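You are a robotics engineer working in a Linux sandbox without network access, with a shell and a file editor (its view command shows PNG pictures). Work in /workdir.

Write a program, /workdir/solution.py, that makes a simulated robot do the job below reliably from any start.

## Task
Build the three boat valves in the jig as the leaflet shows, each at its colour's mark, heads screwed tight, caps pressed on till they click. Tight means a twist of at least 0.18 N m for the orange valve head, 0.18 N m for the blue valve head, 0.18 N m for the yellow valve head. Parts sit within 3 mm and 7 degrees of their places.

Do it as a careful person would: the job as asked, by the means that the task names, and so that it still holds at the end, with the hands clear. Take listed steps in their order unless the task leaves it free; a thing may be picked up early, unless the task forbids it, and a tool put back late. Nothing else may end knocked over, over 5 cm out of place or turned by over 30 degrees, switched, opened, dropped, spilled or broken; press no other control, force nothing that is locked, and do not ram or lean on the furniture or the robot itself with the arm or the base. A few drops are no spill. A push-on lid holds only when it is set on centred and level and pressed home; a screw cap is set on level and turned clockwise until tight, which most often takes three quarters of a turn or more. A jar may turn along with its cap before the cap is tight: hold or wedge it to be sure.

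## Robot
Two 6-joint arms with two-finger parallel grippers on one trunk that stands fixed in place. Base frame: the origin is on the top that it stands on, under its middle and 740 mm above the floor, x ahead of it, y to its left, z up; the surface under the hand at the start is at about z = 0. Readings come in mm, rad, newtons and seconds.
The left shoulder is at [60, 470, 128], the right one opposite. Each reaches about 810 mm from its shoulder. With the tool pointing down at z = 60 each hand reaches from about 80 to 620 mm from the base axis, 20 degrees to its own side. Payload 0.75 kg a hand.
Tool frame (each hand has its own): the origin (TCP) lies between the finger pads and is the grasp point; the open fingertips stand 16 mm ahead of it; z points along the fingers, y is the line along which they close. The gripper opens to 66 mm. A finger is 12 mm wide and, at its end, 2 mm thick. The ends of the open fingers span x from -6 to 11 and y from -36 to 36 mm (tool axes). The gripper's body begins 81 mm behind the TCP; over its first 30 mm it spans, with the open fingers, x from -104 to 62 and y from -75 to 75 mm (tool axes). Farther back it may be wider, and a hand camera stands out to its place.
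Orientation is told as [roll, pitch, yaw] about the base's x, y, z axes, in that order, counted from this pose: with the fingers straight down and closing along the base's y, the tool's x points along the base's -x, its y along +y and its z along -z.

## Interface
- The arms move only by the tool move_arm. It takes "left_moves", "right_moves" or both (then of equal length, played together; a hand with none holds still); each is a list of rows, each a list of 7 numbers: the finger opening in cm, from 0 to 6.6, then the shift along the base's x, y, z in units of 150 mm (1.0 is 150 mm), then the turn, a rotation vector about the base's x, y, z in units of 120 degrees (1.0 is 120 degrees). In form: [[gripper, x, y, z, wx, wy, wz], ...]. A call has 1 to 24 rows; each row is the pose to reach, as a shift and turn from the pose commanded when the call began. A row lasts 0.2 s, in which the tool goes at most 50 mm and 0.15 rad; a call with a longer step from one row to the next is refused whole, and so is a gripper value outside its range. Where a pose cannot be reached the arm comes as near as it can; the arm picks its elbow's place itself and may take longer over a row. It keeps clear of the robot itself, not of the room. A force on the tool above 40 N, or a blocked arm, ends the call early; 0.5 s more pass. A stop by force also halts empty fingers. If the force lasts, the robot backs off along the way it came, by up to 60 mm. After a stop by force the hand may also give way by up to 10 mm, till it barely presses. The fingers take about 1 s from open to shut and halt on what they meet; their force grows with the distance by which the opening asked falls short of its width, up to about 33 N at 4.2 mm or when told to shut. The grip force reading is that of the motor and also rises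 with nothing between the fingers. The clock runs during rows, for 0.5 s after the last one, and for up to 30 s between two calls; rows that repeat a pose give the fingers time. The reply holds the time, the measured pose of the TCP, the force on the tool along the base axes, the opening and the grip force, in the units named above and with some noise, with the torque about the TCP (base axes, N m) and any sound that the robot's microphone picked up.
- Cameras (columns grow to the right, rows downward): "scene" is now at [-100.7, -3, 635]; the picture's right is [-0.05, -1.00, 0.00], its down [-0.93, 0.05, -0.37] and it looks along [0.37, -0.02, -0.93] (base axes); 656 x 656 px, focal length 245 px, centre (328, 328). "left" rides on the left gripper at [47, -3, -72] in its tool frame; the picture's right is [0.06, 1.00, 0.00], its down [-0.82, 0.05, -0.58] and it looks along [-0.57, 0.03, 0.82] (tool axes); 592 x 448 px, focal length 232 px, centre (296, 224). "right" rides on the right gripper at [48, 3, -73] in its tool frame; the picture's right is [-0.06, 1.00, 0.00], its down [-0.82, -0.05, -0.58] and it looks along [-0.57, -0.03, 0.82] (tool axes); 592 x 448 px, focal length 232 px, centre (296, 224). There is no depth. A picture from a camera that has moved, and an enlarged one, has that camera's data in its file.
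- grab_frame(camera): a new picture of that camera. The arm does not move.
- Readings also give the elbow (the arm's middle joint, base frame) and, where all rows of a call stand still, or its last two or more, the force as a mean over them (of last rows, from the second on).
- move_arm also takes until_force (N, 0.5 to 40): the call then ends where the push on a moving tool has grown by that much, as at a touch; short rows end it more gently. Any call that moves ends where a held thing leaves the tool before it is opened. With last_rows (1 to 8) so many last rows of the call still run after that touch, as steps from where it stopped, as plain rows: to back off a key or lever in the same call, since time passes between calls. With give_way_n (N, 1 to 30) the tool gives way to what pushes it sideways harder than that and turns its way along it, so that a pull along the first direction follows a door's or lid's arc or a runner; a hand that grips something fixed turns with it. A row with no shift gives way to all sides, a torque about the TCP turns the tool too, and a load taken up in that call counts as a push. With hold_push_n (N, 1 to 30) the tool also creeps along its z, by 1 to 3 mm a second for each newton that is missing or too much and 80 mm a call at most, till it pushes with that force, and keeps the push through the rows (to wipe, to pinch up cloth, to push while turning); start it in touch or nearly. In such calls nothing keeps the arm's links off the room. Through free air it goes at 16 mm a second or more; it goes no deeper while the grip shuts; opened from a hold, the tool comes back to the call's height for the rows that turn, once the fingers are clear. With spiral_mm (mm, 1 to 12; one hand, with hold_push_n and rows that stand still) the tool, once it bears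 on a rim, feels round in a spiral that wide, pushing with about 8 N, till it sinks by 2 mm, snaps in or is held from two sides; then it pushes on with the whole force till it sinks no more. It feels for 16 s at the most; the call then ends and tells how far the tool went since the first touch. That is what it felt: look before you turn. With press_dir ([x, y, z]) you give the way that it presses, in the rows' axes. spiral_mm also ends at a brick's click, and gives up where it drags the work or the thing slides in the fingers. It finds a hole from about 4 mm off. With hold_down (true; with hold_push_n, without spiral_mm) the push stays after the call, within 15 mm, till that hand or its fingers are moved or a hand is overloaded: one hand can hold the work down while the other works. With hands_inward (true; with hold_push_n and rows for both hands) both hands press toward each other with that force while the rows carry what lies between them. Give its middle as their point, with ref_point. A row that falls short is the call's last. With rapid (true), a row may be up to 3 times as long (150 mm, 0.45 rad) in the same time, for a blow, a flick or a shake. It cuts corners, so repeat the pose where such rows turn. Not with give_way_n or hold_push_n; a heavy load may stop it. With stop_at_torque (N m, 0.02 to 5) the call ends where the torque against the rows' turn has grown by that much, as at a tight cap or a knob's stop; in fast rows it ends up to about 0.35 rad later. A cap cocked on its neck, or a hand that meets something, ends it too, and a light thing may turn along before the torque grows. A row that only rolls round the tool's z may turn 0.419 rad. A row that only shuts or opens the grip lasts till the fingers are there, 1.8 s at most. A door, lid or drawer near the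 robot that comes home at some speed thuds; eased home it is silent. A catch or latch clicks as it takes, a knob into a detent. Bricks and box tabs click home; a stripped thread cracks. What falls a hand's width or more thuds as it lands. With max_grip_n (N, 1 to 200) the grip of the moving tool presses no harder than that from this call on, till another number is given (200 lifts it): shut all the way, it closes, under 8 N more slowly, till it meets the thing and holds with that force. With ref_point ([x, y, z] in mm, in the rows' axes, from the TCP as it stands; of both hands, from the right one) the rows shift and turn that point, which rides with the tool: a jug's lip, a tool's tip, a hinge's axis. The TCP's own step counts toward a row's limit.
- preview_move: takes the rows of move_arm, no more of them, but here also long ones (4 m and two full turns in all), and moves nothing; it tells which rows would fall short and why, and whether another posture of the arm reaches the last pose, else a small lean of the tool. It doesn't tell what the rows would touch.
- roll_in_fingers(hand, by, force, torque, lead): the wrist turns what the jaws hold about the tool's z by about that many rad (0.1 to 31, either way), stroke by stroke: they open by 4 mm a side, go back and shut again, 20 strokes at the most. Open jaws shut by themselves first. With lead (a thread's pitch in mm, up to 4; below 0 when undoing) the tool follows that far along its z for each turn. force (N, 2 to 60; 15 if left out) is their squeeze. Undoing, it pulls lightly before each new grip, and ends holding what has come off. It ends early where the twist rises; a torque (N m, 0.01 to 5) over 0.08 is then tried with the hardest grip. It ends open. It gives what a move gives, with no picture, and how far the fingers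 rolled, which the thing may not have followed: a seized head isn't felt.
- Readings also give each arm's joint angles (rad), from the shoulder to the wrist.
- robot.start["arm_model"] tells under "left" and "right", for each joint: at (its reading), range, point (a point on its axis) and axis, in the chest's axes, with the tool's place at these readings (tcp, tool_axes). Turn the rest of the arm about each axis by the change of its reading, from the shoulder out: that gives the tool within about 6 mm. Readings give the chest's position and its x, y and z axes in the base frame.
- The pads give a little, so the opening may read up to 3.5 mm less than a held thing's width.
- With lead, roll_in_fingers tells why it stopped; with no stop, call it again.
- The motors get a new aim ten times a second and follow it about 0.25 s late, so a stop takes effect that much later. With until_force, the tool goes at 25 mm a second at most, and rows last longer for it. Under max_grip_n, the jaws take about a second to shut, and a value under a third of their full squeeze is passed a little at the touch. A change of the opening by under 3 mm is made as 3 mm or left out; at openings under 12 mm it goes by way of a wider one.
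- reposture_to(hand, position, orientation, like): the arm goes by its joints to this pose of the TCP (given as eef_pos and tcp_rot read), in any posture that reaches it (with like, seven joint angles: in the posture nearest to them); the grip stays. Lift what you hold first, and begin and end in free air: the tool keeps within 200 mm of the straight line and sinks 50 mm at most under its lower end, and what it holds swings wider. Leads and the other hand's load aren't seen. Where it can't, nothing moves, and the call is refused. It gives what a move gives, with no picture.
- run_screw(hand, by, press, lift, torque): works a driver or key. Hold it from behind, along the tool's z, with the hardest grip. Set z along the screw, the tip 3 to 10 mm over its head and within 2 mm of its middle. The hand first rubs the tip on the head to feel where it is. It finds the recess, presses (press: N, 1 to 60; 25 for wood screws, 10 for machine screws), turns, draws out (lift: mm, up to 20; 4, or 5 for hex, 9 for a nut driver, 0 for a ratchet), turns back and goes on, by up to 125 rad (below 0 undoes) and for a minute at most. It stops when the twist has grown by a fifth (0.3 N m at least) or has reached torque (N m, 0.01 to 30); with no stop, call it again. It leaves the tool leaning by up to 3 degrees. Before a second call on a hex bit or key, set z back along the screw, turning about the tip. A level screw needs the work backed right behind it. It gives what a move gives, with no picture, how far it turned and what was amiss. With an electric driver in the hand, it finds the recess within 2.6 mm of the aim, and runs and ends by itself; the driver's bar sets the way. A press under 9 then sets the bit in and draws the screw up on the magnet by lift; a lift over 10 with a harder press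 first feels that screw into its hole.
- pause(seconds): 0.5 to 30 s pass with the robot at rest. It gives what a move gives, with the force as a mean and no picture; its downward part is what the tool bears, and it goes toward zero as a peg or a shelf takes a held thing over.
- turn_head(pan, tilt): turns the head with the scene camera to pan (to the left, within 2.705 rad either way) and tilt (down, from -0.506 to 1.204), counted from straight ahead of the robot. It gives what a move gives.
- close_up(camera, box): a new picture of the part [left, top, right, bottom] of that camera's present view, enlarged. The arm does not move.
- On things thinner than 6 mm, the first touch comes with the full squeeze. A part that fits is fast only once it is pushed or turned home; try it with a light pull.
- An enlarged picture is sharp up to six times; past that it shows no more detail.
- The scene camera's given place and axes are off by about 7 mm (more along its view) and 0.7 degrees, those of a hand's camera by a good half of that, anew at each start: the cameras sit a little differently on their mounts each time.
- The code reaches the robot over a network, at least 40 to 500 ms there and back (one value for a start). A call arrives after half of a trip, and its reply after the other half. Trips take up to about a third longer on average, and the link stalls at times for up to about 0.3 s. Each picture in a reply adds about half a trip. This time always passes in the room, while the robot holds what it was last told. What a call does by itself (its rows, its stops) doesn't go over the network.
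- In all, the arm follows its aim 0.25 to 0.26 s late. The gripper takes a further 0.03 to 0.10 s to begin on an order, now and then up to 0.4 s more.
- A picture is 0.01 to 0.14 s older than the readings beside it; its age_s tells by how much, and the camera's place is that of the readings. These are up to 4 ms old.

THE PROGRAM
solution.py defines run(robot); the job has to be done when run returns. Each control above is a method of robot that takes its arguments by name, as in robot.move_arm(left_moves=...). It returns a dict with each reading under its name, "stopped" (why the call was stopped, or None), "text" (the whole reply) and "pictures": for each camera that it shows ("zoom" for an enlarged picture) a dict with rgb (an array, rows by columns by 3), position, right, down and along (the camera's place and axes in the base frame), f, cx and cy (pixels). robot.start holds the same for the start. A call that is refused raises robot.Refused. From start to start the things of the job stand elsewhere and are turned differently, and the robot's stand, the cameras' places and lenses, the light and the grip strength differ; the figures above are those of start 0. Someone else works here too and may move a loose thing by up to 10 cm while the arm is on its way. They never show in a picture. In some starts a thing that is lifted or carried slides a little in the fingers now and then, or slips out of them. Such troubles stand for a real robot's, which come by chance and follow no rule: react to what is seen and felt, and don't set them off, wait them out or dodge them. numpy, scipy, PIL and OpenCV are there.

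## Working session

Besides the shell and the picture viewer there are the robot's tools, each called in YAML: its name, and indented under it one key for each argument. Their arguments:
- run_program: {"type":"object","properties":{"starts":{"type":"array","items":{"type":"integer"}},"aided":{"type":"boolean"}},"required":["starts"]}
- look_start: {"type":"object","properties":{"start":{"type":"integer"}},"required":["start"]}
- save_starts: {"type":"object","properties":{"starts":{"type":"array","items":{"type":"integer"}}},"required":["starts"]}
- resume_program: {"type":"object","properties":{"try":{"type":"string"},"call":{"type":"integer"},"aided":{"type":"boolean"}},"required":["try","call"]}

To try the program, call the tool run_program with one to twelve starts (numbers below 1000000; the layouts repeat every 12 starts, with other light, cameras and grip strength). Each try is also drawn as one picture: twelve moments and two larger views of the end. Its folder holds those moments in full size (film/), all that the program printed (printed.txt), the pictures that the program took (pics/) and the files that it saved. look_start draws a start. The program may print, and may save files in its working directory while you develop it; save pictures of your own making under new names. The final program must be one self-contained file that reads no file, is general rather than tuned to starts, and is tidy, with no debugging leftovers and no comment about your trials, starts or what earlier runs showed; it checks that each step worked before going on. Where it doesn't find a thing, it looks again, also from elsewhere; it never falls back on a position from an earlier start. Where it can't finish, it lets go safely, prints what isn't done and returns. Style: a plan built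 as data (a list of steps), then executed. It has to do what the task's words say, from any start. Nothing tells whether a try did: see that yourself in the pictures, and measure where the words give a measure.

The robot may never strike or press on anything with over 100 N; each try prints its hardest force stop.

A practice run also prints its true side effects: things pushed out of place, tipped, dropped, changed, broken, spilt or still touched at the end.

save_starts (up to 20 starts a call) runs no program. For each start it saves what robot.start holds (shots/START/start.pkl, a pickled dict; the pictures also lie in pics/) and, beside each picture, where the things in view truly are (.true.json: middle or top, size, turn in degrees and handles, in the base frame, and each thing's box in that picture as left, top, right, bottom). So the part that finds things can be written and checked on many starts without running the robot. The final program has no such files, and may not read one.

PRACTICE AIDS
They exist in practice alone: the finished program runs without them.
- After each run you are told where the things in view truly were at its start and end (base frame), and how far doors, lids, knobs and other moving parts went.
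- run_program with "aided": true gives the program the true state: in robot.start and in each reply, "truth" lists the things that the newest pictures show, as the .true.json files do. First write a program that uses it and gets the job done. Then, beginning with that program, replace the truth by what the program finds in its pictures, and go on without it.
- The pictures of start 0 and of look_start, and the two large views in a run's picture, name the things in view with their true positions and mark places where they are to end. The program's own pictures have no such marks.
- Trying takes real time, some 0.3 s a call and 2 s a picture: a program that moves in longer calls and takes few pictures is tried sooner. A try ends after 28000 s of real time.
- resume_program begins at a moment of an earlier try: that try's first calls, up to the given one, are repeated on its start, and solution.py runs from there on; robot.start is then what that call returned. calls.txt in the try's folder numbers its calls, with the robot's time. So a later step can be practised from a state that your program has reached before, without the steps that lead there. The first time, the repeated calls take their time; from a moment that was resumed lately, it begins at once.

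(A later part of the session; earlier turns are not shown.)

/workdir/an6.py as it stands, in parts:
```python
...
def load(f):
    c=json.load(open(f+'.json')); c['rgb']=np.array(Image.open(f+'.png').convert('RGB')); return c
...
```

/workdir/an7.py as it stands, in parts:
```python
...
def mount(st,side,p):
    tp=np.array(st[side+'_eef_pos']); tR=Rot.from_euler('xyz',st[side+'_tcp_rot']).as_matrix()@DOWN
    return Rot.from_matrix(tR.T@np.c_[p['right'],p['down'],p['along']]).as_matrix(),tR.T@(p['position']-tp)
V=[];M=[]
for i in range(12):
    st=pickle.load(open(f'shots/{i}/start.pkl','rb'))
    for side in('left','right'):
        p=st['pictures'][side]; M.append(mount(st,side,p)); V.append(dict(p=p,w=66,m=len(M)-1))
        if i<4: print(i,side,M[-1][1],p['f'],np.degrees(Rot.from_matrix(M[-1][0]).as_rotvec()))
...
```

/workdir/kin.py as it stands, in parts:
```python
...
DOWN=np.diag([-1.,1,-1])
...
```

```bash
mkdir -p /workdir/src; cd /workdir/src; cat > a_geom.py <<'EOF'
"""Builds three boat valves in their jig: bases, poppets, seals, heads, caps.

Lengths are in mm, angles in rad, forces in N. A pose is a 4x4 matrix in the base frame.
A part's own frame has its origin under its middle and z along its axis.
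"""
from collections import namedtuple

import cv2
import numpy as np
from scipy.optimize import least_squares
from scipy.spatial.transform import Rotation

DEG = np.pi / 180


class Trouble(Exception):
    """A step did not work; it may be tried again."""


# ------------------------------------------------------------------ poses

def turn(vector):
    return cv2.Rodrigues(np.array(vector, float))[0]


def turn_of(matrix):
    return Rotation.from_matrix(matrix).as_rotvec()


def frame(place=(0, 0, 0), axes=None):
    pose = np.eye(4)
    pose[:3, 3] = place
    if axes is not None:
        pose[:3, :3] = axes
    return pose


def upright(x, y, z=0.0, yaw=0.0):
    return frame((x, y, z), turn((0, 0, yaw)))


def nudge(change):
    """The pose made of a shift and a rotation vector."""
    return frame(change[:3], turn(change[3:]))


def change_of(pose):
    return np.r_[pose[:3, 3], turn_of(pose[:3, :3])]


def inverse(pose):
    return frame(-pose[:3, :3].T @ pose[:3, 3], pose[:3, :3].T)


def carry(pose, points):
    return np.asarray(points, float) @ pose[:3, :3].T + pose[:3, 3]


def lifted(pose, height):
    return frame((0, 0, height)) @ pose


def yaw_of(pose):
    return np.arctan2(-pose[0, 1], pose[1, 1])


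def tilt_of(pose):
    return np.arccos(np.clip(pose[2, 2], -1, 1))


def wrap(angle, period=2 * np.pi):
    return (angle + period / 2) % period - period / 2


def apart(one, other):
    """Level distance between two poses."""
    return float(np.linalg.norm(one[:2, 3] - other[:2, 3]))


POINT_DOWN = frame(axes=np.diag([-1.0, 1.0, -1.0]))


# ------------------------------------------------------------------ shapes of the parts and the jig

def circle(radius, z, flat=np.inf):
    angle = np.linspace(0, 2 * np.pi, 72, endpoint=False)
    return np.c_[np.clip(radius * np.cos(angle), -flat, flat), radius * np.sin(angle), np.full(72, float(z))]


def circles(*profile):
    return [circle(*ring) for ring in profile]


def rectangle(x, y, half_x, half_y, z):
    corners = np.array([(1, -1), (1, 1), (-1, 1), (-1, -1), (1, -1)]) * (half_x, half_y) + (x, y)
    sides = [np.linspace(a, b, 18, endpoint=False) for a, b in zip(corners, corners[1:])]
    return np.c_[np.vstack(sides), np.full(72, float(z))]


# A convex piece of a thing, given by loops of points. Its holes are seen where all their loops
# overlap, its creases on the side that faces the camera. Pieces are listed from the bottom up.
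Piece = namedtuple("Piece", "loops holes creases", defaults=((), ()))

SHAPES = {
    "base": [Piece(circles((33, 0, 27), (33, 5, 27))),
             Piece(circles((22, 6.5), (22, 18)), creases=circles((22, 18))),
             Piece(circles((17.4, 26), (17.4, 32.9), (16.3, 34)), holes=[circles((14.3, 34), (13, 32.6))])],
    "poppet": [Piece(circles((12, 0), (12, 3.4))),
               Piece(circles((6, 4.3), (6, 24.5), (4.5, 26)))],
    "seal": [Piece(circles((23.5, 0), (23.5, 6.5), (22.3, 8)),
                   holes=[circles((19.7, 8), (18.5, 6.8), (18.5, 1), (19.6, 0))])],
    "head": [Piece(circles((24.3, 0), (24.3, 15.3), (23.6, 16)), creases=circles((24.3, 15.3))),
             Piece(circles((12.7, 16), (12.7, 26.5), (11.4, 28)), holes=[circles((8, 28))])],
    "cap": [Piece(circles((17.5, 0), (17.5, 14.4), (16.1, 16)), creases=circles((17.5, 14.4)))],
}
RADIUS = {kind: max(np.hypot(*loop[:, :2].T).max() for piece in shape for loop in piece.loops)
          for kind, shape in SHAPES.items()}
HEIGHT = {kind: shape[-1].loops[-1][0, 2] for kind, shape in SHAPES.items()}

COLOURS = ("orange", "blue", "yellow")
JIG_HALF = np.array([53.0, 147.0])
JIG_FLOOR, JIG_TOP, JIG_BEVEL = 15.0, 22.0, 1.8
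POCKET_PITCH, POCKET_HALF = 95.0, np.array([33.5, 27.5])
MARK_X, MARK_HALF = -43.3, (6.5, 25.0)
PLUMB_HEIGHTS = (JIG_FLOOR, JIG_TOP - JIG_BEVEL)


def jig_pieces(pocket_of):
    """The jig's frame with its pockets, and the coloured marks, as (piece, colour) pairs."""
    pockets = [[rectangle(0, y, *POCKET_HALF, z) for z in PLUMB_HEIGHTS]
               + [rectangle(0, y, *(POCKET_HALF + JIG_BEVEL), JIG_TOP)] for y in pocket_of.values()]
    block = [rectangle(0, 0, *JIG_HALF, z) for z in PLUMB_HEIGHTS]
    block.append(rectangle(0, 0, *(JIG_HALF - JIG_BEVEL), JIG_TOP))
    marks = [(Piece([rectangle(MARK_X, y, *MARK_HALF, JIG_TOP)]), colour) for colour, y in pocket_of.items()]
    return [(Piece(block, holes=pockets), "dark")] + marks


def part_pieces(kind, colour, pose=np.eye(4)):
    """A part at a pose, as (piece, colour) pairs."""
    def moved(loops):
        return [carry(pose, loop) for loop in loops]
    return [(Piece(moved(piece.loops), [moved(hole) for hole in piece.holes], moved(piece.creases)), colour)
            for piece in SHAPES[kind]]


# One finger in the tool frame, y counted from its inner face: the two corners of its tip,
# and the ways that its edges run back from them.
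TIP_FRONT, TIP_BACK = np.array([7.8, 0.0, 16.7]), np.array([-1.6, -0.2, 16.3])
TIP_THICK = np.array([0.0, 2.35, 0.0])
EDGE_FRONT, EDGE_BACK = np.array([0.21, 0.408, -1.0]), np.array([-0.373, 0.106, -1.0])
TIP_AHEAD = 16.5
EOF
cat > b_vision.py <<'EOF'


# ------------------------------------------------------------------ seeing

TABLE_TINT = np.array([0.79, 1.0, 0.88])
HUES = {"orange": (2, 36), "yellow": (38, 72), "blue": (200, 250)}

# Points on a thing's visible edges in its own frame, the way each edge runs (with the thing
# on its left in the picture), and the colour that the thing has there.
Edges = namedtuple("Edges", "points ways colours")
Fit = namedtuple("Fit", "pose support count weight")


def fill(mask, outline, value):
    cv2.fillPoly(mask, [np.round((outline - 0.5) * 16).astype(np.int32)], value, shift=4)


def hull_of(pixels):
    return cv2.convexHull(pixels.astype(np.float32), clockwise=True, returnPoints=False)[:, 0]


def depth_inside(outline, pixels):
    """How far the pixels lie inside a convex outline; negative outside."""
    way = np.roll(outline, -1, 0) - outline
    inward = np.c_[way[:, 1], -way[:, 0]] / np.maximum(np.linalg.norm(way, axis=1), 1e-9)[:, None]
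    return (pixels @ inward.T - (outline * inward).sum(1)).min(1)


class Shot:
    """One picture, the pose of its camera, and what can be measured in it."""

    def __init__(self, picture, camera, balance=None):
        self.camera = camera
        self.focal, self.centre = picture["f"], np.array([picture["cx"], picture["cy"]])
        self.rgb = cv2.GaussianBlur(np.asarray(picture["rgb"], np.float32), (0, 0), 0.8)
        self.size = np.array(self.rgb.shape[1::-1])
        self.clear = np.ones(self.rgb.shape[:2], np.uint8)
        table = self.table_colour()
        self.balance = TABLE_TINT * table[1] / table if balance is None else balance
        self.masks = self.colour_masks(table[1])

    def table_colour(self):
        red, green, blue = np.moveaxis(self.rgb[::4, ::4], 2, 0)
        lead = (green - np.maximum(0.9 * red, blue)) / (green + 10)
        greenish = (lead > 0.03) & (lead < 0.3) & (green > 60) & (blue > 0.6 * green) & (red < 1.1 * green)
        if greenish.mean() < 0.01:
            return TABLE_TINT * np.median(green)
        return np.median(self.rgb[::4, ::4][greenish], axis=0)

    def colour_masks(self, level):
        rgb = self.rgb * self.balance.astype(np.float32)
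        hue, strength, value = np.moveaxis(cv2.cvtColor(rgb, cv2.COLOR_RGB2HSV), 2, 0)
        masks = {name: (hue > low) & (hue < high) & (strength > 0.5) & (value > 0.14 * level)
                 for name, (low, high) in HUES.items()}
        tinted = np.any(list(masks.values()), axis=0)
        greenness = (rgb[..., 1] - rgb[..., 0]) / (rgb[..., 1] + 10)
        masks["table"] = (greenness > 0.11) & (hue > 100) & (hue < 195) & (value > 0.4 * level)
        masks["white"] = (greenness < 0.11) & (strength < 0.25) & (value > 0.62 * level)
        masks["black"] = (value < 0.36 * level) & ~tinted
        masks["dark"] = (value < 0.62 * level) & ~tinted & ~masks["table"]
        return {name: mask.astype(np.float32) for name, mask in masks.items()}

    def project(self, points, pose=np.eye(4)):
        local = carry(inverse(self.camera) @ pose, points)
        return self.centre + self.focal * local[..., :2] / np.maximum(local[..., 2:], 1.0)

    def on_level(self, pixels, z):
        """Where the rays through these pixels meet the level plane at height z."""
        flat = (np.asarray(pixels, float) - self.centre) / self.focal
        rays = np.concatenate([flat, np.ones(flat.shape[:-1] + (1,))], -1) @ self.camera[:3, :3].T
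        return self.camera[:3, 3] + rays * (z - self.camera[2, 3]) / np.minimum(rays[..., 2:], -1e-3)

    def scale_at(self, point):
        """Pixels per mm at a point."""
        return self.focal / max(carry(inverse(self.camera), point)[2], 1.0)

    @staticmethod
    def sample(image, pixels):
        grid = (np.atleast_3d(pixels) if pixels.ndim == 3 else pixels[None]).astype(np.float32) - 0.5
        values = cv2.remap(image, grid, None, cv2.INTER_LINEAR, borderMode=cv2.BORDER_CONSTANT)
        return values if pixels.ndim == 3 else values[0]

    def block(self, outline):
        """Marks a part of the picture as hidden."""
        fill(self.clear, np.clip(outline, -5000, 5000), 0)

    def outline(self, piece, pose):
        pixels = self.project(np.vstack(piece.loops), pose)
        return pixels[hull_of(pixels)]

    def silhouette(self, pieces, pose, corner, size, see_through=False):
        mask = np.zeros(size[::-1], np.uint8)
        for piece, _ in pieces:
            fill(mask, self.outline(piece, pose) - corner, 1)
        if see_through:
            points = self.trace_hole(pieces[0][0].holes[0], pose)[0]
            pixels = self.project(points, pose)
            if len(pixels) > 2:
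                fill(mask, pixels[hull_of(pixels)] - corner, 0)
        return mask

    def trace(self, points, pose):
        """Evenly spread points and ways along the outline of some points."""
        pixels = self.project(points, pose)
        order = hull_of(pixels)
        order = np.r_[order, order[0]]
        lengths = np.minimum(np.linalg.norm(np.diff(pixels[order], axis=0), axis=1), 150)
        run = np.r_[0, np.cumsum(lengths)]
        marks = np.linspace(0, run[-1], int(np.clip(run[-1] / 4, 12, 160)), endpoint=False)
        side = np.searchsorted(run, marks, side="right") - 1
        ways = np.diff(points[order], axis=0)[side]
        return points[order][side] + ways * ((marks - run[side]) / lengths[side])[:, None], ways

    def trace_hole(self, loops, pose):
        outlines = [pixels[hull_of(pixels)] for pixels in (self.project(loop, pose) for loop in loops)]
        points, ways = (np.vstack(rows) for rows in zip(*(self.trace(loop, pose) for loop in loops)))
        pixels = self.project(points, pose)
        rim = np.all([depth_inside(outline, pixels) > -0.05 for outline in outlines], axis=0)
        return points[rim], -ways[rim]

    def edges(self, pieces, pose):
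        """The edges of a thing that no higher piece of it hides."""
        eye = carry(inverse(pose), self.camera[:3, 3])
        outlines = [self.outline(piece, pose) for piece, _ in pieces]
        found = []
        for index, (piece, colour) in enumerate(pieces):
            lines = [self.trace(np.vstack(piece.loops), pose)] + [self.trace_hole(hole, pose) for hole in piece.holes]
            for loop in piece.creases:
                points, ways = self.trace(loop, pose)
                front = depth_inside(outlines[index], self.project(points, pose)) > 4
                front &= ((points - loop.mean(0)) * (eye - points))[:, :2].sum(1) > 0
                lines.append((points[front], ways[front]))
            points, ways = (np.vstack(rows) for rows in zip(*lines))
            pixels = self.project(points, pose)
            seen = np.ones(len(points), bool)
            for outline in outlines[index + 1:]:
                seen &= depth_inside(outline, pixels) < -2.5
            if colour is not None:
                found.append((points[seen], ways[seen], np.full(seen.sum(), colour, dtype="U8")))
        return Edges(*(np.concatenate(rows) for rows in zip(*found)))

    def search(self, edges, pose, reach):
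        """Looks across each edge for the picture's edge. Returns those in view, their normals,
        the pixels found, and whether one was found."""
        pixels = self.project(edges.points, pose)
        ways = edges.ways / np.linalg.norm(edges.ways, axis=1)[:, None]
        along = self.project(edges.points + 0.05 * ways, pose) - pixels
        out = np.c_[-along[:, 1], along[:, 0]] / np.maximum(np.linalg.norm(along, axis=1), 1e-9)[:, None]
        steps = np.arange(-reach - 2.5, reach + 2.51, 0.5)
        lines = pixels[:, None] + out[:, None] * steps[:, None]
        clear = self.sample(cv2.erode(self.clear, np.ones((5, 5), np.uint8), borderValue=0), lines) > 0
        colours = self.sample(self.rgb, lines)
        own = np.zeros(clear.shape, np.float32)
        for name in np.unique(edges.colours):
            own[edges.colours == name] = self.sample(self.masks[name], lines[edges.colours == name])
        slope = np.linalg.norm(colours[:, 6:-4] - colours[:, 4:-6], axis=2)
        steps, rows = steps[5:-5], np.arange(len(pixels))
        leaving = np.clip(own[:, :-10] - own[:, 10:], 0, 1)
        peak = (slope >= np.roll(slope, 1, 1)) & (slope >= np.roll(slope, -1, 1)) & clear[:, 5:-5] & (slope > 5)
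        peak[:, [0, -1]] = False
        score = np.sqrt(slope) * peak * np.maximum(own[:, :-10], own[:, 1:-9]) * (1 + leaving)
        best = np.clip((score * np.exp(-0.5 * (steps / reach) ** 2)).argmax(1), 1, len(steps) - 2)
        before, top, after = (slope[rows, best + k] for k in (-1, 0, 1))
        offset = steps[best] + 0.25 * (before - after) / np.minimum(before - 2 * top + after, -1e-6)
        in_view = clear[:, clear.shape[1] // 2]
        return in_view, out, pixels + out * offset[:, None], in_view & (score[rows, best] > 1)

    def fit(self, thing, guess, doubt, reaches=(10, 6, 3, 2), start=None):
        """Fits a thing (its pieces or its edges) to the picture. doubt is how far its pose may be
        from the guess: three shifts and three turns in its own axes."""
        pose = guess if start is None else start
        prior = np.diag(1 / np.asarray(doubt, float) ** 2)
        weight, support, count = np.zeros((6, 6)), 0.0, 0
        for reach in reaches:
            edges = thing if isinstance(thing, Edges) else self.edges(thing, pose)
            if len(edges.points) < 8:
                break
            in_view, out, pixels, found = self.search(edges, pose, reach)
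            count = int(in_view.sum())
            if found.sum() < 8:
                return Fit(pose, 0.0, count, np.zeros((6, 6)))
            points, out, pixels = edges.points[found], out[found], pixels[found]
            for _ in range(5):
                relative = inverse(self.camera) @ pose
                local = carry(relative, points)
                miss = ((self.project(points, pose) - pixels) * out).sum(1)
                pull = np.c_[out, -(out * local[:, :2]).sum(1) / local[:, 2]] * (self.focal / local[:, 2:])
                pull = pull @ relative[:3, :3]
                slopes = np.c_[pull, np.cross(points, pull)]
                trust = 1 / (1 + (miss / (0.25 * reach)) ** 2) / max(1.0, 0.3 * reach) ** 2
                weight = slopes.T @ (slopes * trust[:, None])
                drift = change_of(inverse(guess) @ pose)
                pose = pose @ nudge(-np.linalg.solve(weight + prior, slopes.T @ (trust * miss) + prior @ drift))
            support = float((np.abs(miss) < 1.0).sum() / max(count, 1))
        return Fit(pose, support, count, weight)

    def match(self, kind, colour, pose, span):
        """Slides a part's silhouette over the picture by up to span pixels. Returns how well it
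        covers its colour at best (up to 1), and the pose for that."""
        pieces = part_pieces(kind, colour)
        pixels = np.vstack([self.outline(piece, pose) for piece, _ in pieces])
        rim = max(2, int(round(3.5 * self.scale_at(pose[:3, 3]))))
        corner = np.floor(pixels.min(0)).astype(int) - rim - 1
        size = np.ceil(pixels.max(0)).astype(int) + rim + 1 - corner
        if size.max() > 500:
            return 0.0, pose
        inside = self.silhouette(pieces, pose, corner, size, see_through=kind == "seal")
        around = cv2.dilate(inside, cv2.getStructuringElement(cv2.MORPH_ELLIPSE, (2 * rim + 1,) * 2)) - inside
        move = np.float32([[1, 0, span - corner[0]], [0, 1, span - corner[1]]])
        clear, own = (cv2.warpAffine(image, move, tuple(size + 2 * span), flags=cv2.INTER_NEAREST)
                      for image in (self.clear.astype(np.float32), self.masks[colour] * self.clear))

        def share(image, region):
            return cv2.matchTemplate(image, region.astype(np.float32), cv2.TM_CCORR) / max(region.sum(), 1)
        seen = share(clear, inside)
        score = share(own, inside) / np.maximum(seen, 0.6) - share(own, around) / np.maximum(share(clear, around), 0.3)
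        _, best, _, spot = cv2.minMaxLoc(score)
        middle = carry(pose, (0, 0, HEIGHT[kind] / 2))
        shift = self.on_level(self.project(middle) + spot - span, middle[2]) - middle
        return best, frame(shift) @ pose

    def blobs(self, colour):
        """Middle pixel, area and size of each patch of a colour."""
        mask = cv2.morphologyEx((self.masks[colour] * self.clear).astype(np.uint8), cv2.MORPH_OPEN, np.ones((2, 2)))
        _, _, boxes, middles = cv2.connectedComponentsWithStats(mask)
        return [(middle + 0.5, box[4], max(box[2:4])) for box, middle in zip(boxes[1:], middles[1:])]

    def table_share(self, place, radius):
        """How much of a ring round a place shows the table."""
        pixels = self.project(circle(radius, 0) + (*place, 0))
        clear = self.sample(self.clear, pixels) > 0
        return self.sample(self.masks["table"], pixels)[clear].sum() / max(clear.sum(), 12)

    def standing_parts(self, kinds, colour, wanted):
        """Parts of one colour that stand on the table where wanted(place) allows,
        as (score, kind, pose), the best first."""
        found = []
        for middle, area, size in self.blobs(colour):
            place = self.on_level(middle, HEIGHT[kinds[0]] / 3)
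            scale = self.scale_at(place)
            if not wanted(place[:2]) or not 180 < area / scale ** 2 < 12000 or size / scale > 220:
                continue
            for kind in kinds:
                span = int(max(size / 2 - 0.5 * RADIUS[kind] * scale, 6 * scale)) + 2
                _, pose = self.match(kind, colour, upright(*place[:2]), span)
                yaws = np.arange(0, 180, 15) * DEG if kind == "base" else [0.0]
                score, pose = max((self.match(kind, colour, upright(*pose[:2, 3], 0, yaw), int(5 * scale) + 2)
                                   for yaw in yaws), key=lambda result: result[0])
                if score > 0.55 and self.table_share(pose[:2, 3], RADIUS[kind] + 14) > 0.3:
                    found.append((score, kind, pose))
        return distinct(found)


def distinct(found):
    """The best of those finds that claim the same spot."""
    kept = []
    for score, kind, pose in sorted(found, key=lambda find: -find[0]):
        if all(apart(pose, other) > 0.7 * (RADIUS[kind] + RADIUS[name]) for _, name, other in kept):
            kept.append((score, kind, pose))
    return kept


def camera_of(picture):
    axes = np.c_[picture["right"], picture["down"], picture["along"]]
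    return frame(picture["position"], Rotation.from_matrix(axes).as_matrix())


def finger_edges(opening):
    """The edges round both fingertips, in the tool frame."""
    back = np.linspace(4, 30, 12)[:, None]
    points = np.vstack([TIP_FRONT + TIP_THICK + back * EDGE_FRONT,
                        TIP_FRONT + np.linspace(0.2, 0.8, 8)[:, None] * (TIP_BACK - TIP_FRONT),
                        TIP_BACK + back * EDGE_BACK]) + (0, opening / 2, 0)
    ways = np.repeat([-EDGE_FRONT, TIP_BACK - TIP_FRONT, EDGE_BACK], (12, 8, 12), axis=0)
    mirror = np.array([1, -1, 1])
    return Edges(np.vstack([points, points * mirror]), np.vstack([ways, -ways * mirror]), np.full(64, "black"))


def finger_outlines(opening):
    """Loops in the tool frame that cover the two fingers as the hand's camera sees them."""
    knuckle = TIP_FRONT + TIP_THICK + 48 * EDGE_FRONT
    heel = TIP_BACK + 100 * EDGE_BACK
    loop = np.array([TIP_BACK, TIP_FRONT, TIP_FRONT + TIP_THICK, knuckle, knuckle + (2, 150, 0),
                     heel + (0, 150, 0), heel]) + (0, opening / 2, 0)
    return loop, loop * (1, -1, 1)


def marks_in(shot):
    """A first pose of the jig, and where each colour's pocket lies along it, from its three marks."""
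    spots = {}
    for colour in COLOURS:
        mask = (shot.masks[colour] * shot.clear).astype(np.uint8)
        spots[colour] = []
        for contour in cv2.findContours(mask, cv2.RETR_EXTERNAL, cv2.CHAIN_APPROX_SIMPLE)[0]:
            middle, sides, _ = cv2.minAreaRect(shot.on_level(contour[:, 0] + 0.5, JIG_TOP)[:, :2].astype(np.float32))
            if 35 < max(sides) < 62 and 5 < min(sides) < 21:
                spots[colour].append(np.array(middle))
    rows = [(a, b, c) for a in spots[COLOURS[0]] for b in spots[COLOURS[1]] for c in spots[COLOURS[2]]]
    for row in rows:
        middle = np.mean(row, axis=0)
        way = max(row, key=lambda spot: np.linalg.norm(spot - middle)) - middle
        poses = [upright(*middle, 0, np.arctan2(-way[0], way[1]) + half) @ frame((-MARK_X, 0, 0))
                 for half in (0, np.pi)]
        pose = max(poses, key=lambda pose: shot.sample(shot.masks["dark"], shot.project(
            rectangle(-MARK_X, 0, 3, 130, JIG_TOP), pose)).mean())
        local = carry(inverse(pose), np.c_[row, np.zeros(3)])
        slots = np.round(local[:, 1] / POCKET_PITCH) * POCKET_PITCH
        if len(set(slots)) == 3 and np.abs(local[:, :2] - np.c_[np.full(3, MARK_X), slots]).max() < 10:
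            return pose, dict(zip(COLOURS, slots))
    return None
EOF
cd ..; cat > t_vis.py <<'EOF'
import pickle, json, time
from PIL import Image
exec(open('src/a_geom.py').read()+open('src/b_vision.py').read())
np.set_printoptions(precision=2,suppress=True,linewidth=170)
KINDS={'orange':('base','head','cap'),'blue':('base','head','cap'),'yellow':('base','head','cap'),'white':('poppet',),'black':('seal',)}
tiles=[]
for i in range(12):
    st=pickle.load(open(f'shots/{i}/start.pkl','rb')); p=st['pictures']['scene']; t0=time.time()
    p=dict(p); p['rgb']=cv2.resize(p['rgb'],None,fx=2,fy=2,interpolation=cv2.INTER_CUBIC); p['f']*=2;p['cx']*=2;p['cy']*=2
    s=Shot(p,camera_of(p)); tr=json.load(open(f'shots/{i}/pics/000_scene.true.json'))['things']
    m=marks_in(s); msg=''
    if m:
        f=s.fit(jig_pieces(m[1]),m[0],[15,15,10,.015,.015,.03],(6,4,3,2)); msg='jig %s yaw %.1f sup %.2f'%(f.pose[:3,3],yaw_of(f.pose)/DEG,f.support)
    F=[(sc,k,c,T) for c,ks in KINDS.items() for sc,k,T in s.standing_parts(ks,c,lambda p:-30<p[0]<660 and abs(p[1])<560)]
    miss=[];sc=[]
    for t in tr:
        if t['name']=='leaflet':continue
        w=t['name'].split(); c=[f for f in F if f[2]==w[0] and f[1]==w[-1] and np.linalg.norm(f[3][:2,3]-t['centre'][:2])<30]
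        if c: F=[f for f in F if f is not c[0]]; sc.append(c[0][0])
        else: miss.append((t['name'],t['centre']))
    print(i,s.balance,msg,'min score %.2f'%min(sc),'miss',miss,'extra',[(round(f[0],2),f[1],f[2],f[3][:2,3]) for f in F],'%.1fs'%(time.time()-t0))
    for side in('left','right'):
        h=st['pictures'][side]; sh=Shot(h,camera_of(h)); tool=frame(st[side+'_eef_pos'],Rotation.from_euler('xyz',st[side+'_tcp_rot']).as_matrix())@POINT_DOWN
        f=sh.fit(finger_edges(66),tool,[6,6,6,.006,.006,.006],(24,16,8,4,2)); print('     ',side,sh.balance,change_of(inverse(tool)@f.pose)[:3],'%.2f'%f.support,end='')
    print()
EOF
python3 t_vis.py
```

```text
0 [1.05 1.   0.93] jig [276.62 -95.62  -3.63] yaw 0.2 sup 0.86 min score 0.56 miss [('black seal', [183.0, -89.0, 4.0])] extra [(0.62, 'poppet', 'white', array([634.55, 189.74]))] 1.3s
      left [0.99 1.   0.94] [-5.55 -0.59  7.85] 0.89      right [1.01 1.   0.94] [ 1.55  0.63 -1.41] 0.98
1 [1.01 1.   0.96] jig [273.72   7.11  -1.86] yaw 1.7 sup 0.88 min score 0.63 miss [] extra [(0.56, 'poppet', 'white', array([ 643.21, -212.58]))] 1.1s
      left [1.05 1.   0.95] [ 5.49 -0.55 -7.51] 0.91      right [1.04 1.   0.92] [-0.77 -1.31  4.84] 0.98
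2 [0.97 1.   0.95] jig [255.98  -5.67  -3.66] yaw 0.4 sup 0.71 min score 0.72 miss [('black seal', [91.0, -32.0, 4.0]), ('black seal', [204.0, 264.0, 4.0]), ('black seal', [203.0, 485.0, 4.0])] extra [] 1.0s
      left [1.03 1.   0.99] [ 1.14 -6.96 -3.6 ] 1.00      right [0.99 1.   0.96] [ 2.23  0.33 -2.99] 1.00
3 [0.91 1.   0.96] jig [273.78 -48.66   2.55] yaw -0.1 sup 0.42 min score 0.60 miss [('white poppet', [420.0, 127.0, 13.0]), ('white poppet', [333.0, 109.0, 13.0]), ('white poppet', [452.0, 341.0, 13.0])] extra [] 1.1s
      left [1.04 1.   0.98] [ 4.45 -1.71 -6.76] 0.94      right [0.94 1.   1.01] [-7.84 -1.17  4.73] 1.00
4 [0.99 1.   0.96] jig [266.82  43.14   8.13] yaw 0.3 sup 0.94 min score 0.57 miss [('black seal', [559.0, 421.0, 4.0])] extra [] 0.9s
      left [0.98 1.   0.96] [-2.85 -1.    3.15] 1.00      right [1.01 1.   0.95] [-5.06  1.45 10.9 ] 1.00
5 [1.02 1.   0.96] jig [260.17   2.18   9.87] yaw -0.6 sup 0.89 min score 0.63 miss [] extra [] 1.0s
      left [0.98 1.   0.99] [-0.58 -0.58 -2.4 ] 1.00      right [0.97 1.   0.98] [ 0.5  -2.28 -1.34] 1.00
6 [0.86 1.   1.01] jig [258.76  -3.08   6.31] yaw -0.2 sup 0.90 min score 0.60 miss [] extra [] 0.9s
      left [1.02 1.   0.94] [-0.04 -3.87  2.35] 1.00      right [1.01 1.   0.92] [-3.59 -0.22 -1.38] 0.97
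7 [0.86 1.   0.96] jig [ 262.57 -100.67    1.8 ] yaw 0.2 sup 0.44 min score 0.63 miss [('white poppet', [394.0, 267.0, 13.0]), ('black seal', [590.0, 259.0, 4.0]), ('white poppet', [428.0, -89.0, 13.0]), ('white poppet', [295.0, 113.0, 13.0]), ('black seal', [374.0, 89.0, 4.0]), ('blue dust cap', [261.0, -560.0, 8.0])] extra [] 0.8s
      left [1.02 1.   0.97] [ 3.84 -6.97 -5.74] 0.95      right [1.01 1.   0.96] [ 2.45  1.13 -1.58] 0.97
8 [0.89 1.   0.96] jig [ 82.71 -98.06  10.93] yaw -179.9 sup 0.27 min score 0.65 miss [('white poppet', [296.0, 124.0, 13.0]), ('black seal', [-43.0, 215.0, 4.0]), ('white poppet', [140.0, 243.0, 13.0]), ('white poppet', [201.0, 343.0, 13.0])] extra [] 0.9s
      left [1.   1.   0.97] [-1.02  0.72  3.18] 1.00      right [1.06 1.   0.96] [-1.62  0.22  4.04] 0.98
9 [0.88 1.   0.94] jig [175.12 -43.01   1.6 ] yaw 179.7 sup 0.25 min score 0.56 miss [('white poppet', [364.0, 204.0, 13.0]), ('black seal', [457.0, 443.0, 4.0]), ('white poppet', [375.0, 258.0, 13.0]), ('white poppet', [299.0, 252.0, 13.0])] extra [] 1.3s
      left [1.02 1.   0.99] [ 2.12  2.91 -3.34] 1.00      right [0.96 1.   1.  ] [-2.23 -2.09 -0.17] 1.00
10 [0.9  1.   0.96] jig [278.55 -47.74 -10.46] yaw 0.2 sup 0.83 min score 0.62 miss [('white poppet', [260.0, 398.0, 13.0]), ('white poppet', [146.0, 6.0, 13.0]), ('white poppet', [199.0, 128.0, 13.0])] extra [] 1.2s
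      left [0.96 1.   1.01] [ 7.66 -4.21 -4.85] 0.88      right [0.97 1.   0.97] [-4.66  2.    4.81] 1.00
11 [0.88 1.   0.96] jig [270.29  -0.4    1.83] yaw -0.6 sup 0.42 min score 0.69 miss [('white poppet', [421.0, 204.0, 13.0]), ('black seal', [442.0, 363.0, 4.0]), ('white poppet', [302.0, 227.0, 13.0]), ('black seal', [587.0, 336.0, 4.0]), ('white poppet', [443.0, 436.0, 13.0])] extra [] 1.0s
      left [0.98 1.   1.02] [ 2.05 -0.94 -2.96] 1.00      right [1.03 1.   0.98] [2.31 1.14 0.75] 1.00
```

```bash
cd /workdir; cat > t_col.py <<'EOF'
import pickle, json, time
exec(open('src/a_geom.py').read()+open('src/b_vision.py').read())
np.set_printoptions(precision=2,suppress=True,linewidth=200)
allp=[]
for i in range(12):
    st=pickle.load(open(f'shots/{i}/start.pkl','rb')); p=st['pictures']['scene']
    s=Shot(p,camera_of(p)); tr=json.load(open(f'shots/{i}/pics/000_scene.true.json'))['things']
    g=np.array([[x,y,0] for x in range(50,500,20) for y in range(-330,330,20)]); c=s.sample(s.rgb,s.project(g))
    out='%d table %s est %s'%(i,np.median(c,0).astype(int),s.table_colour().astype(int))
    seen=set()
    for t in tr:
        n=t['name']; b=t['box']; r=p['rgb'][b[1]:b[3]+1,b[0]:b[2]+1].reshape(-1,3).astype(float)
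        if n=='leaflet': allp.append(('leaflet',t['centre'],t['yaw'],t['size'])); continue
        allp.append((n,t['centre']))
        if n in seen: continue
        seen.add(n)
        if 'poppet' in n: out+=' P%s'%r[np.argsort(r.sum(1))[-12:]].mean(0).astype(int)
        if 'seal' in n: out+=' S%s'%r[np.argsort(r.sum(1))[:40]].mean(0).astype(int)
        if 'head' in n: out+=' %s%s'%(n[0],np.median(r[np.argsort(r.max(1)-r.min(1))[-100:]],0).astype(int))
    print(out)
    for side in('left','right'): h=st['pictures'][side]; print('      ',side,Shot(h,camera_of(h)).table_colour().astype(int),end='')
    print()
P=np.array([a[1] for a in allp if a[0]!='leaflet']); print(P.min(0),P.max(0),len(P)); print([a[1:] for a in allp if a[0]=='leaflet'])
r=np.minimum(np.hypot(P[:,0]-60,P[:,1]-470),np.hypot(P[:,0]-60,P[:,1]+470)); print(np.sort(r)[:8],np.sort(r)[-8:], np.sort(np.hypot(P[:,0],P[:,1]))[:8])
EOF
python3 t_col.py
```

```text
0 table [104 136 130] est [109 145 138] P[204 221 229] S[12 26 25] o[163  82  41] b[ 45  80 167] y[176 153  42]
       left [120 151 142]       right [ 87 112 104]
1 table [121 152 139] est [124 157 145] P[221 229 229] S[10 19 17] o[184  88  41] b[ 46  87 183] y[208 172  43]
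       left [148 196 182]       right [108 143 137]
2 table [110 139 129] est [115 142 132] P[207 215 212] S[21 33 32] o[172  80  32] b[ 38  78 167] y[187 152  38]
       left [ 95 124 110]       right [114 143 131]
3 table [100 125 110] est [109 126 116] P[164 173 167] S[10 17 14] o[162  74  30] b[ 37  73 151] y[183 151  37]
       left [ 91 121 108]       right [102 122 106]
4 table [104 128 118] est [106 134 122] P[218 225 225] S[21 30 27] o[167  77  35] b[ 47  76 150] y[177 144  36]
       left [111 139 127]       right [129 165 153]
5 table [ 89 113 104] est [ 95 123 113] P[193 202 202] S[ 7 17 15] o[138  66  30] b[ 52  80 156] y[174 143  35]
       left [72 89 79]       right [124 151 136]
6 table [130 138 120] est [136 148 129] P[247 228 218] S[14 15  9] o[198  83  36] b[ 66  92 169] y[228 165  39]
       left [ 87 113 106]       right [110 142 135]
7 table [107 126 111] est [119 129 119] P[203 205 197] S[24 34 27] o[178  82  36] b[ 41  75 152] y[176 138  32]
       left [ 96 124 113]       right [ 89 114 104]
8 table [ 94 115 101] est [107 121 111] P[184 186 180] S[21 28 24] o[161  74  30] b[ 36  66 135] y[163 129  30]
       left [ 95 121 110]       right [ 90 121 111]
9 table [121 151 133] est [138 153 143] P[194 201 195] S[24 32 28] o[189  90  38] b[ 47  87 176] y[209 173  42]
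       left [ 93 120 107]       right [120 146 128]
10 table [103 124 112] est [113 128 117] P[192 195 190] S[1 3 2] o[156  67  26] b[ 47  79 158] y[175 140  31]
       left [ 92 112  98]       right [122 149 135]
11 table [ 85 108  95] est [ 96 107  98] P[167 171 164] S[14 25 18] o[143  68  31] b[ 28  58 121] y[152 123  27]
       left [ 89 111  96]       right [ 92 120 108]
[ -43. -560.    4.] [590. 486.  17.] 180
[([626.0, -37.0, 133.0], -87.0, [420.0, 193.0, 265.0]), ([630.0, -6.0, 133.0], -91.0, [420.0, 193.0, 265.0]), ([602.0, -10.0, 133.0], -84.0, [420.0, 193.0, 265.0]), ([619.0, -101.0, 133.0], -89.0, [420.0, 193.0, 265.0]), ([605.0, 52.0, 133.0], -88.0, [420.0, 193.0, 265.0]), ([602.0, 1.0, 133.0], -91.0, [420.0, 193.0, 265.0]), ([621.0, 26.0, 133.0], -93.0, [420.0, 193.0, 265.0]), ([609.0, -76.0, 133.0], -90.0, [420.0, 193.0, 265.0]), ([508.0, -144.0, 133.0], -82.0, [420.0, 193.0, 265.0]), ([586.0, -137.0, 133.0], -98.0, [420.0, 193.0, 265.0]), ([602.0, -31.0, 133.0], -81.0, [420.0, 193.0, 265.0]), ([629.0, 53.0, 133.0], -91.0, [420.0, 193.0, 265.0])]
[136.8  140.43 140.91 143.78 152.8  155.87 157.89 159.81] [542.63 543.77 550.02 552.53 570.46 575.01 583.82 601.74] [ 96.46  99.96 105.59 115.26 122.15 135.42 142.58 143.62]
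```

```bash
cd /workdir; python3 - <<'EOF'
s=open('src/b_vision.py').read()
a=s.index("    def table_colour(self):"); b=s.index("    def colour_masks")
s=s[:a]+'''    def table_colour(self):
        """The usual colour of the greener part of what lies where the table is."""
        pixels = np.mgrid[2:self.size[0]:6, 2:self.size[1]:6].reshape(2, -1).T
        places, colours = self.on_level(pixels, 0), self.rgb[pixels[:, 1], pixels[:, 0]]
        red, green, blue = colours.T
        lead = (2 * green - red - blue) / (green + 30)
        likely = (np.abs(places[:, :2] - (280, 0)) < (380, 650)).all(1) & (green > 50)
        likely &= (blue > 0.65 * green) & (blue < 1.15 * green) & (red < 1.1 * green)
        if likely.sum() < 20:
            return TABLE_TINT * max(np.median(green), 50)
        return np.median(colours[likely & (lead >= 0.7 * np.quantile(lead[likely], 0.9))], axis=0)

'''+s[b:]
s=s.replace("TABLE_TINT = np.array([0.79, 1.0, 0.88])","TABLE_TINT = np.array([0.79, 1.0, 0.91])")
open('src/b_vision.py','w').write(s)
EOF
sed -i 's/lambda p:-30<p\[0\]<660 and abs(p\[1\])<560/lambda p:-100<p[0]<660 and abs(p[1])<620/' t_vis.py; python3 t_vis.py | grep -v left
cat > t_rect.py <<'EOF'
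import pickle, json, time
from PIL import Image
exec(open('src/a_geom.py').read()+open('src/b_vision.py').read())
o=[]
for i in (1,7,8,9):
    st=pickle.load(open(f'shots/{i}/start.pkl','rb')); p=st['pictures']['scene']
    s=Shot(p,camera_of(p)); X,Y=np.meshgrid(np.arange(1000,-200,-2.),np.arange(750,-750,-2.),indexing='ij')
    im=s.sample(s.rgb,s.project(np.stack([X,Y,0*X],-1))).astype(np.uint8)
    for x in range(0,1000,100): im[(1000-x)//2,::4]=(255,0,0)
    for y in range(-700,701,100): im[::4,(750-y)//2]=(255,0,0)
    o.append(im)
Image.fromarray(np.vstack([np.hstack(o[:2]),np.hstack(o[2:])])).save('pics/m.png')
EOF
python3 t_rect.py
```

```text
0 [1.05 1.   0.96] jig [276.64 -95.64  -3.69] yaw 0.1 sup 0.87 min score 0.56 miss [('black seal', [183.0, -89.0, 4.0])] extra [(0.62, 'poppet', 'white', array([634.55, 189.74]))] 1.1s
1 [1.01 1.   0.99] jig [273.7    7.11  -1.82] yaw 1.7 sup 0.90 min score 0.63 miss [] extra [(0.56, 'poppet', 'white', array([ 645.52, -214.45]))] 1.0s
2 [1.02 1.   0.99] jig [255.02  -5.66  -2.21] yaw 0.4 sup 0.91 min score 0.55 miss [('black seal', [91.0, -32.0, 4.0]), ('black seal', [204.0, 264.0, 4.0])] extra [] 1.0s
3 [1.   1.   1.04] jig [273.56 -48.67   2.75] yaw -0.3 sup 0.82 min score 0.62 miss [] extra [] 1.1s
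4 [0.99 1.   0.99] jig [266.82  43.13   8.15] yaw 0.2 sup 0.93 min score 0.58 miss [('black seal', [559.0, 421.0, 4.0])] extra [] 0.9s
5 [1.02 1.   0.99] jig [260.26   2.21   9.74] yaw -0.5 sup 0.91 min score 0.63 miss [] extra [] 0.9s
6 [0.86 1.   1.04] jig [258.77  -3.12   6.3 ] yaw -0.2 sup 0.90 min score 0.59 miss [] extra [] 0.8s
7 [0.96 1.   1.03] jig [ 261.79 -100.5     2.95] yaw 0.1 sup 0.88 min score 0.56 miss [('black seal', [590.0, 259.0, 4.0])] extra [] 0.7s
8 [0.99 1.   1.03] jig [169.5  -98.11   9.65] yaw 0.1 sup 0.90 min score 0.61 miss [('black seal', [-43.0, 215.0, 4.0])] extra [] 0.8s
9 [1.01 1.   1.03] jig [261.04 -43.24   1.95] yaw -0.3 sup 0.87 min score 0.59 miss [('black seal', [457.0, 443.0, 4.0])] extra [] 0.9s
10 [0.97 1.   1.02] jig [278.05 -47.77  -9.69] yaw 0.2 sup 0.90 min score 0.61 miss [] extra [] 0.8s
11 [1.02 1.   1.03] jig [270.02  -0.32   2.28] yaw -0.5 sup 0.92 min score 0.70 miss [('black seal', [442.0, 363.0, 4.0]), ('black seal', [587.0, 336.0, 4.0])] extra [(0.55, 'poppet', 'white', array([557.52, 260.02]))] 0.8s
```

View /workdir/pics/m.png

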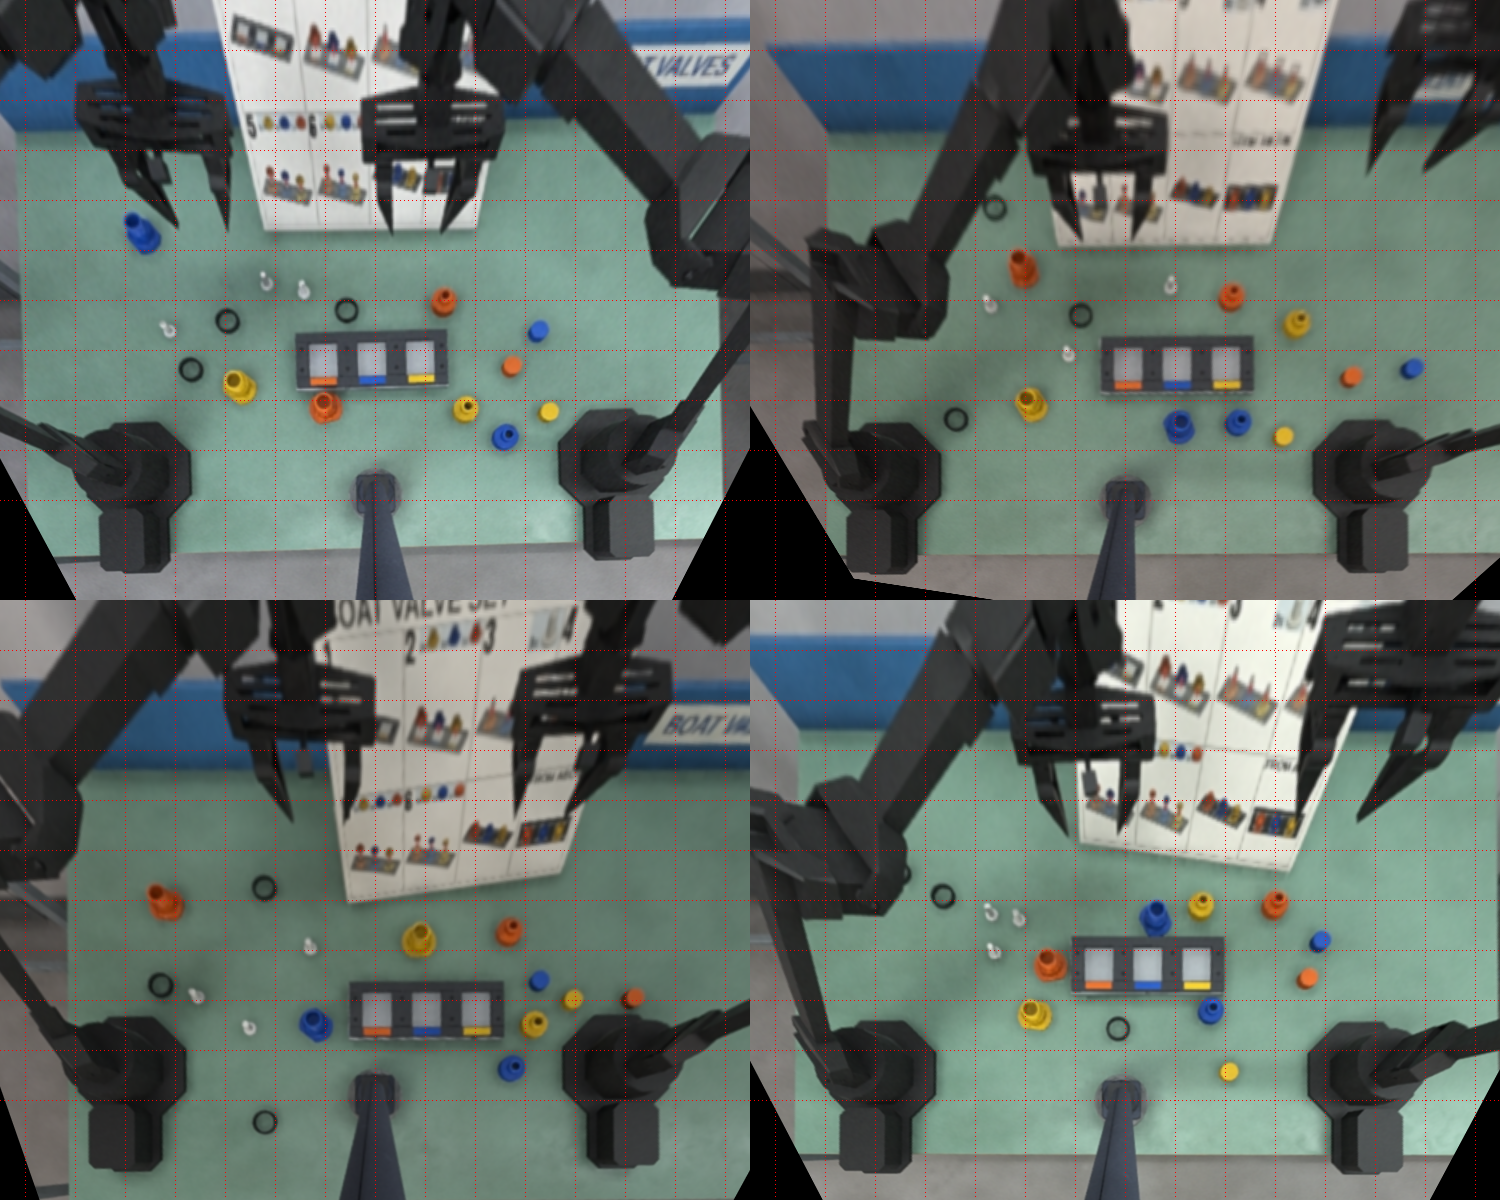

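```bash
cd /workdir; cat > an8.py <<'EOF'
from kin import *
for f in('runs/005_start1/log.pkl','runs/006_start1/log.pkl'):
  for d in pickle.load(open(f,'rb')):
    if d['tag']!='pic' or d['cam']!='left': continue
    st=d['state']; p=list(d['pictures'].values())[0]; side='left'
    tp=np.array(st[side+'_eef_pos']); tR=Rot.from_euler('xyz',st[side+'_tcp_rot']).as_matrix()@DOWN
    print(tp,p['position'],tR.T@(p['position']-tp),np.degrees(Rot.from_matrix(tR.T@np.c_[p['right'],p['down'],p['along']]).as_rotvec()),p['along']*1000)
EOF
python3 an8.py | sed -n '8,32p'
```

```text
[270.3   2.6  68. ] [238.9 -36.5 140.1] [ 48.19  -2.76 -73.37] [-28.08 -26.58  83.63] [ 375.   464.6 -802.1]
[269.7   4.4  68.7] [272.  -47.2 140.3] [ 48.38  -2.5  -73.8 ] [-27.99 -26.51  83.59] [ -30.5  609.5 -792.2]
[268.3   1.9  68. ] [220.6  -3.3 141.5] [ 48.01  -3.1  -73.41] [-28.12 -26.57  83.73] [ 571.9   56.4 -818.4]
[268.    1.4  67.7] [233.3  32.2 142. ] [ 47.82  -3.29 -73.32] [-28.12 -26.53  83.61] [ 414.1 -375.4 -829.2]
[267.5   3.5  68.9] [266.4  49.3 143.5] [ 47.21  -3.25 -73.65] [-28.11 -26.41  83.63] [  11.3 -558.3 -829.7]
[220.4  60.   94.1] [147.5  56.6 142.9] [ 47.88  -3.25 -73.52] [-28.22 -26.36  83.38] [ 849.5   39.2 -526.2]
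[240.  159.2 137.8] [191.3 155.7 211.3] [ 48.33  -3.18 -73.76] [-27.99 -26.51  83.66] [ 577.9   36.1 -815.3]
[320.  400.8 240.5] [272.2 397.9 314.1] [ 48.1   -3.59 -73.38] [-28.14 -26.53  83.58] [ 572.    26.8 -819.8]
[320.1 401.3 240.6] [272.4 398.  314.2] [ 47.86  -3.67 -73.48] [-28.05 -26.49  83.67] [ 572.3   29.5 -819.5]
[320.  401.  240.7] [272.2 397.8 314.3] [ 47.95  -3.77 -73.47] [-28.07 -26.46  83.62] [ 572.3   28.  -819.5]
[320.  401.1 240.7] [272.2 397.7 314.3] [ 47.96  -3.77 -73.48] [-28.15 -26.46  83.62] [ 573.    31.  -818.9]
[175.5 264.5  77.2] [ 97.8 262.1 117.3] [ 48.38  -3.21 -72.8 ] [-28.06 -26.51  83.63] [ 899.9   24.3 -435.4]
[175.5 264.5  77.2] [ 97.8 262.2 117.3] [ 48.38  -3.11 -72.8 ] [-28.07 -26.52  83.64] [ 899.9   24.2 -435.3]
[379.3 203.3  75.2] [301.8 200.8 116.3] [ 47.94  -3.17 -73.44] [-28.03 -26.57  83.7 ] [ 898.7   24.7 -437.8]
[379.3 203.3  75.2] [301.8 200.9 116.3] [ 47.94  -3.07 -73.44] [-28.04 -26.57  83.71] [ 898.7   24.7 -437.8]
[322.1  47.5  73.9] [244.5  44.7 114.6] [ 48.28  -3.41 -73.1 ] [-28.06 -26.49  83.69] [ 898.    26.5 -439.2]
[322.1  47.5  73.9] [244.6  44.8 114.6] [ 48.2   -3.31 -73.05] [-28.06 -26.48  83.7 ] [ 898.    26.6 -439.2]
[200.7 230.  151.7] [203.3 179.6 223.7] [ 48.13  -2.79 -73.53] [-28.01 -26.49  83.59] [ -31.2  599.  -800.2]
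[200.7 230.  151.7] [203.2 179.6 223.7] [ 48.13  -2.69 -73.53] [-28.01 -26.49  83.59] [ -31.2  599.  -800.2]
[200.8 230.3 151.4] [203.1 179.9 223.5] [ 48.13  -2.49 -73.63] [-28.01 -26.48  83.59] [ -31.2  598.9 -800.2]
[200.6 230.5 151.4] [203.  180.  223.5] [ 48.23  -2.59 -73.63] [-28.   -26.48  83.6 ] [ -31.1  598.8 -800.3]
[200.5 230.6 151.3] [202.7 180.4 223.2] [ 48.01  -2.39 -73.37] [-28.02 -26.51  83.59] [ -31.1  598.5 -800.5]
[200.5 230.6 151.3] [202.7 180.4 223.2] [ 48.01  -2.39 -73.37] [-28.02 -26.51  83.59] [ -31.1  598.5 -800.5]
```

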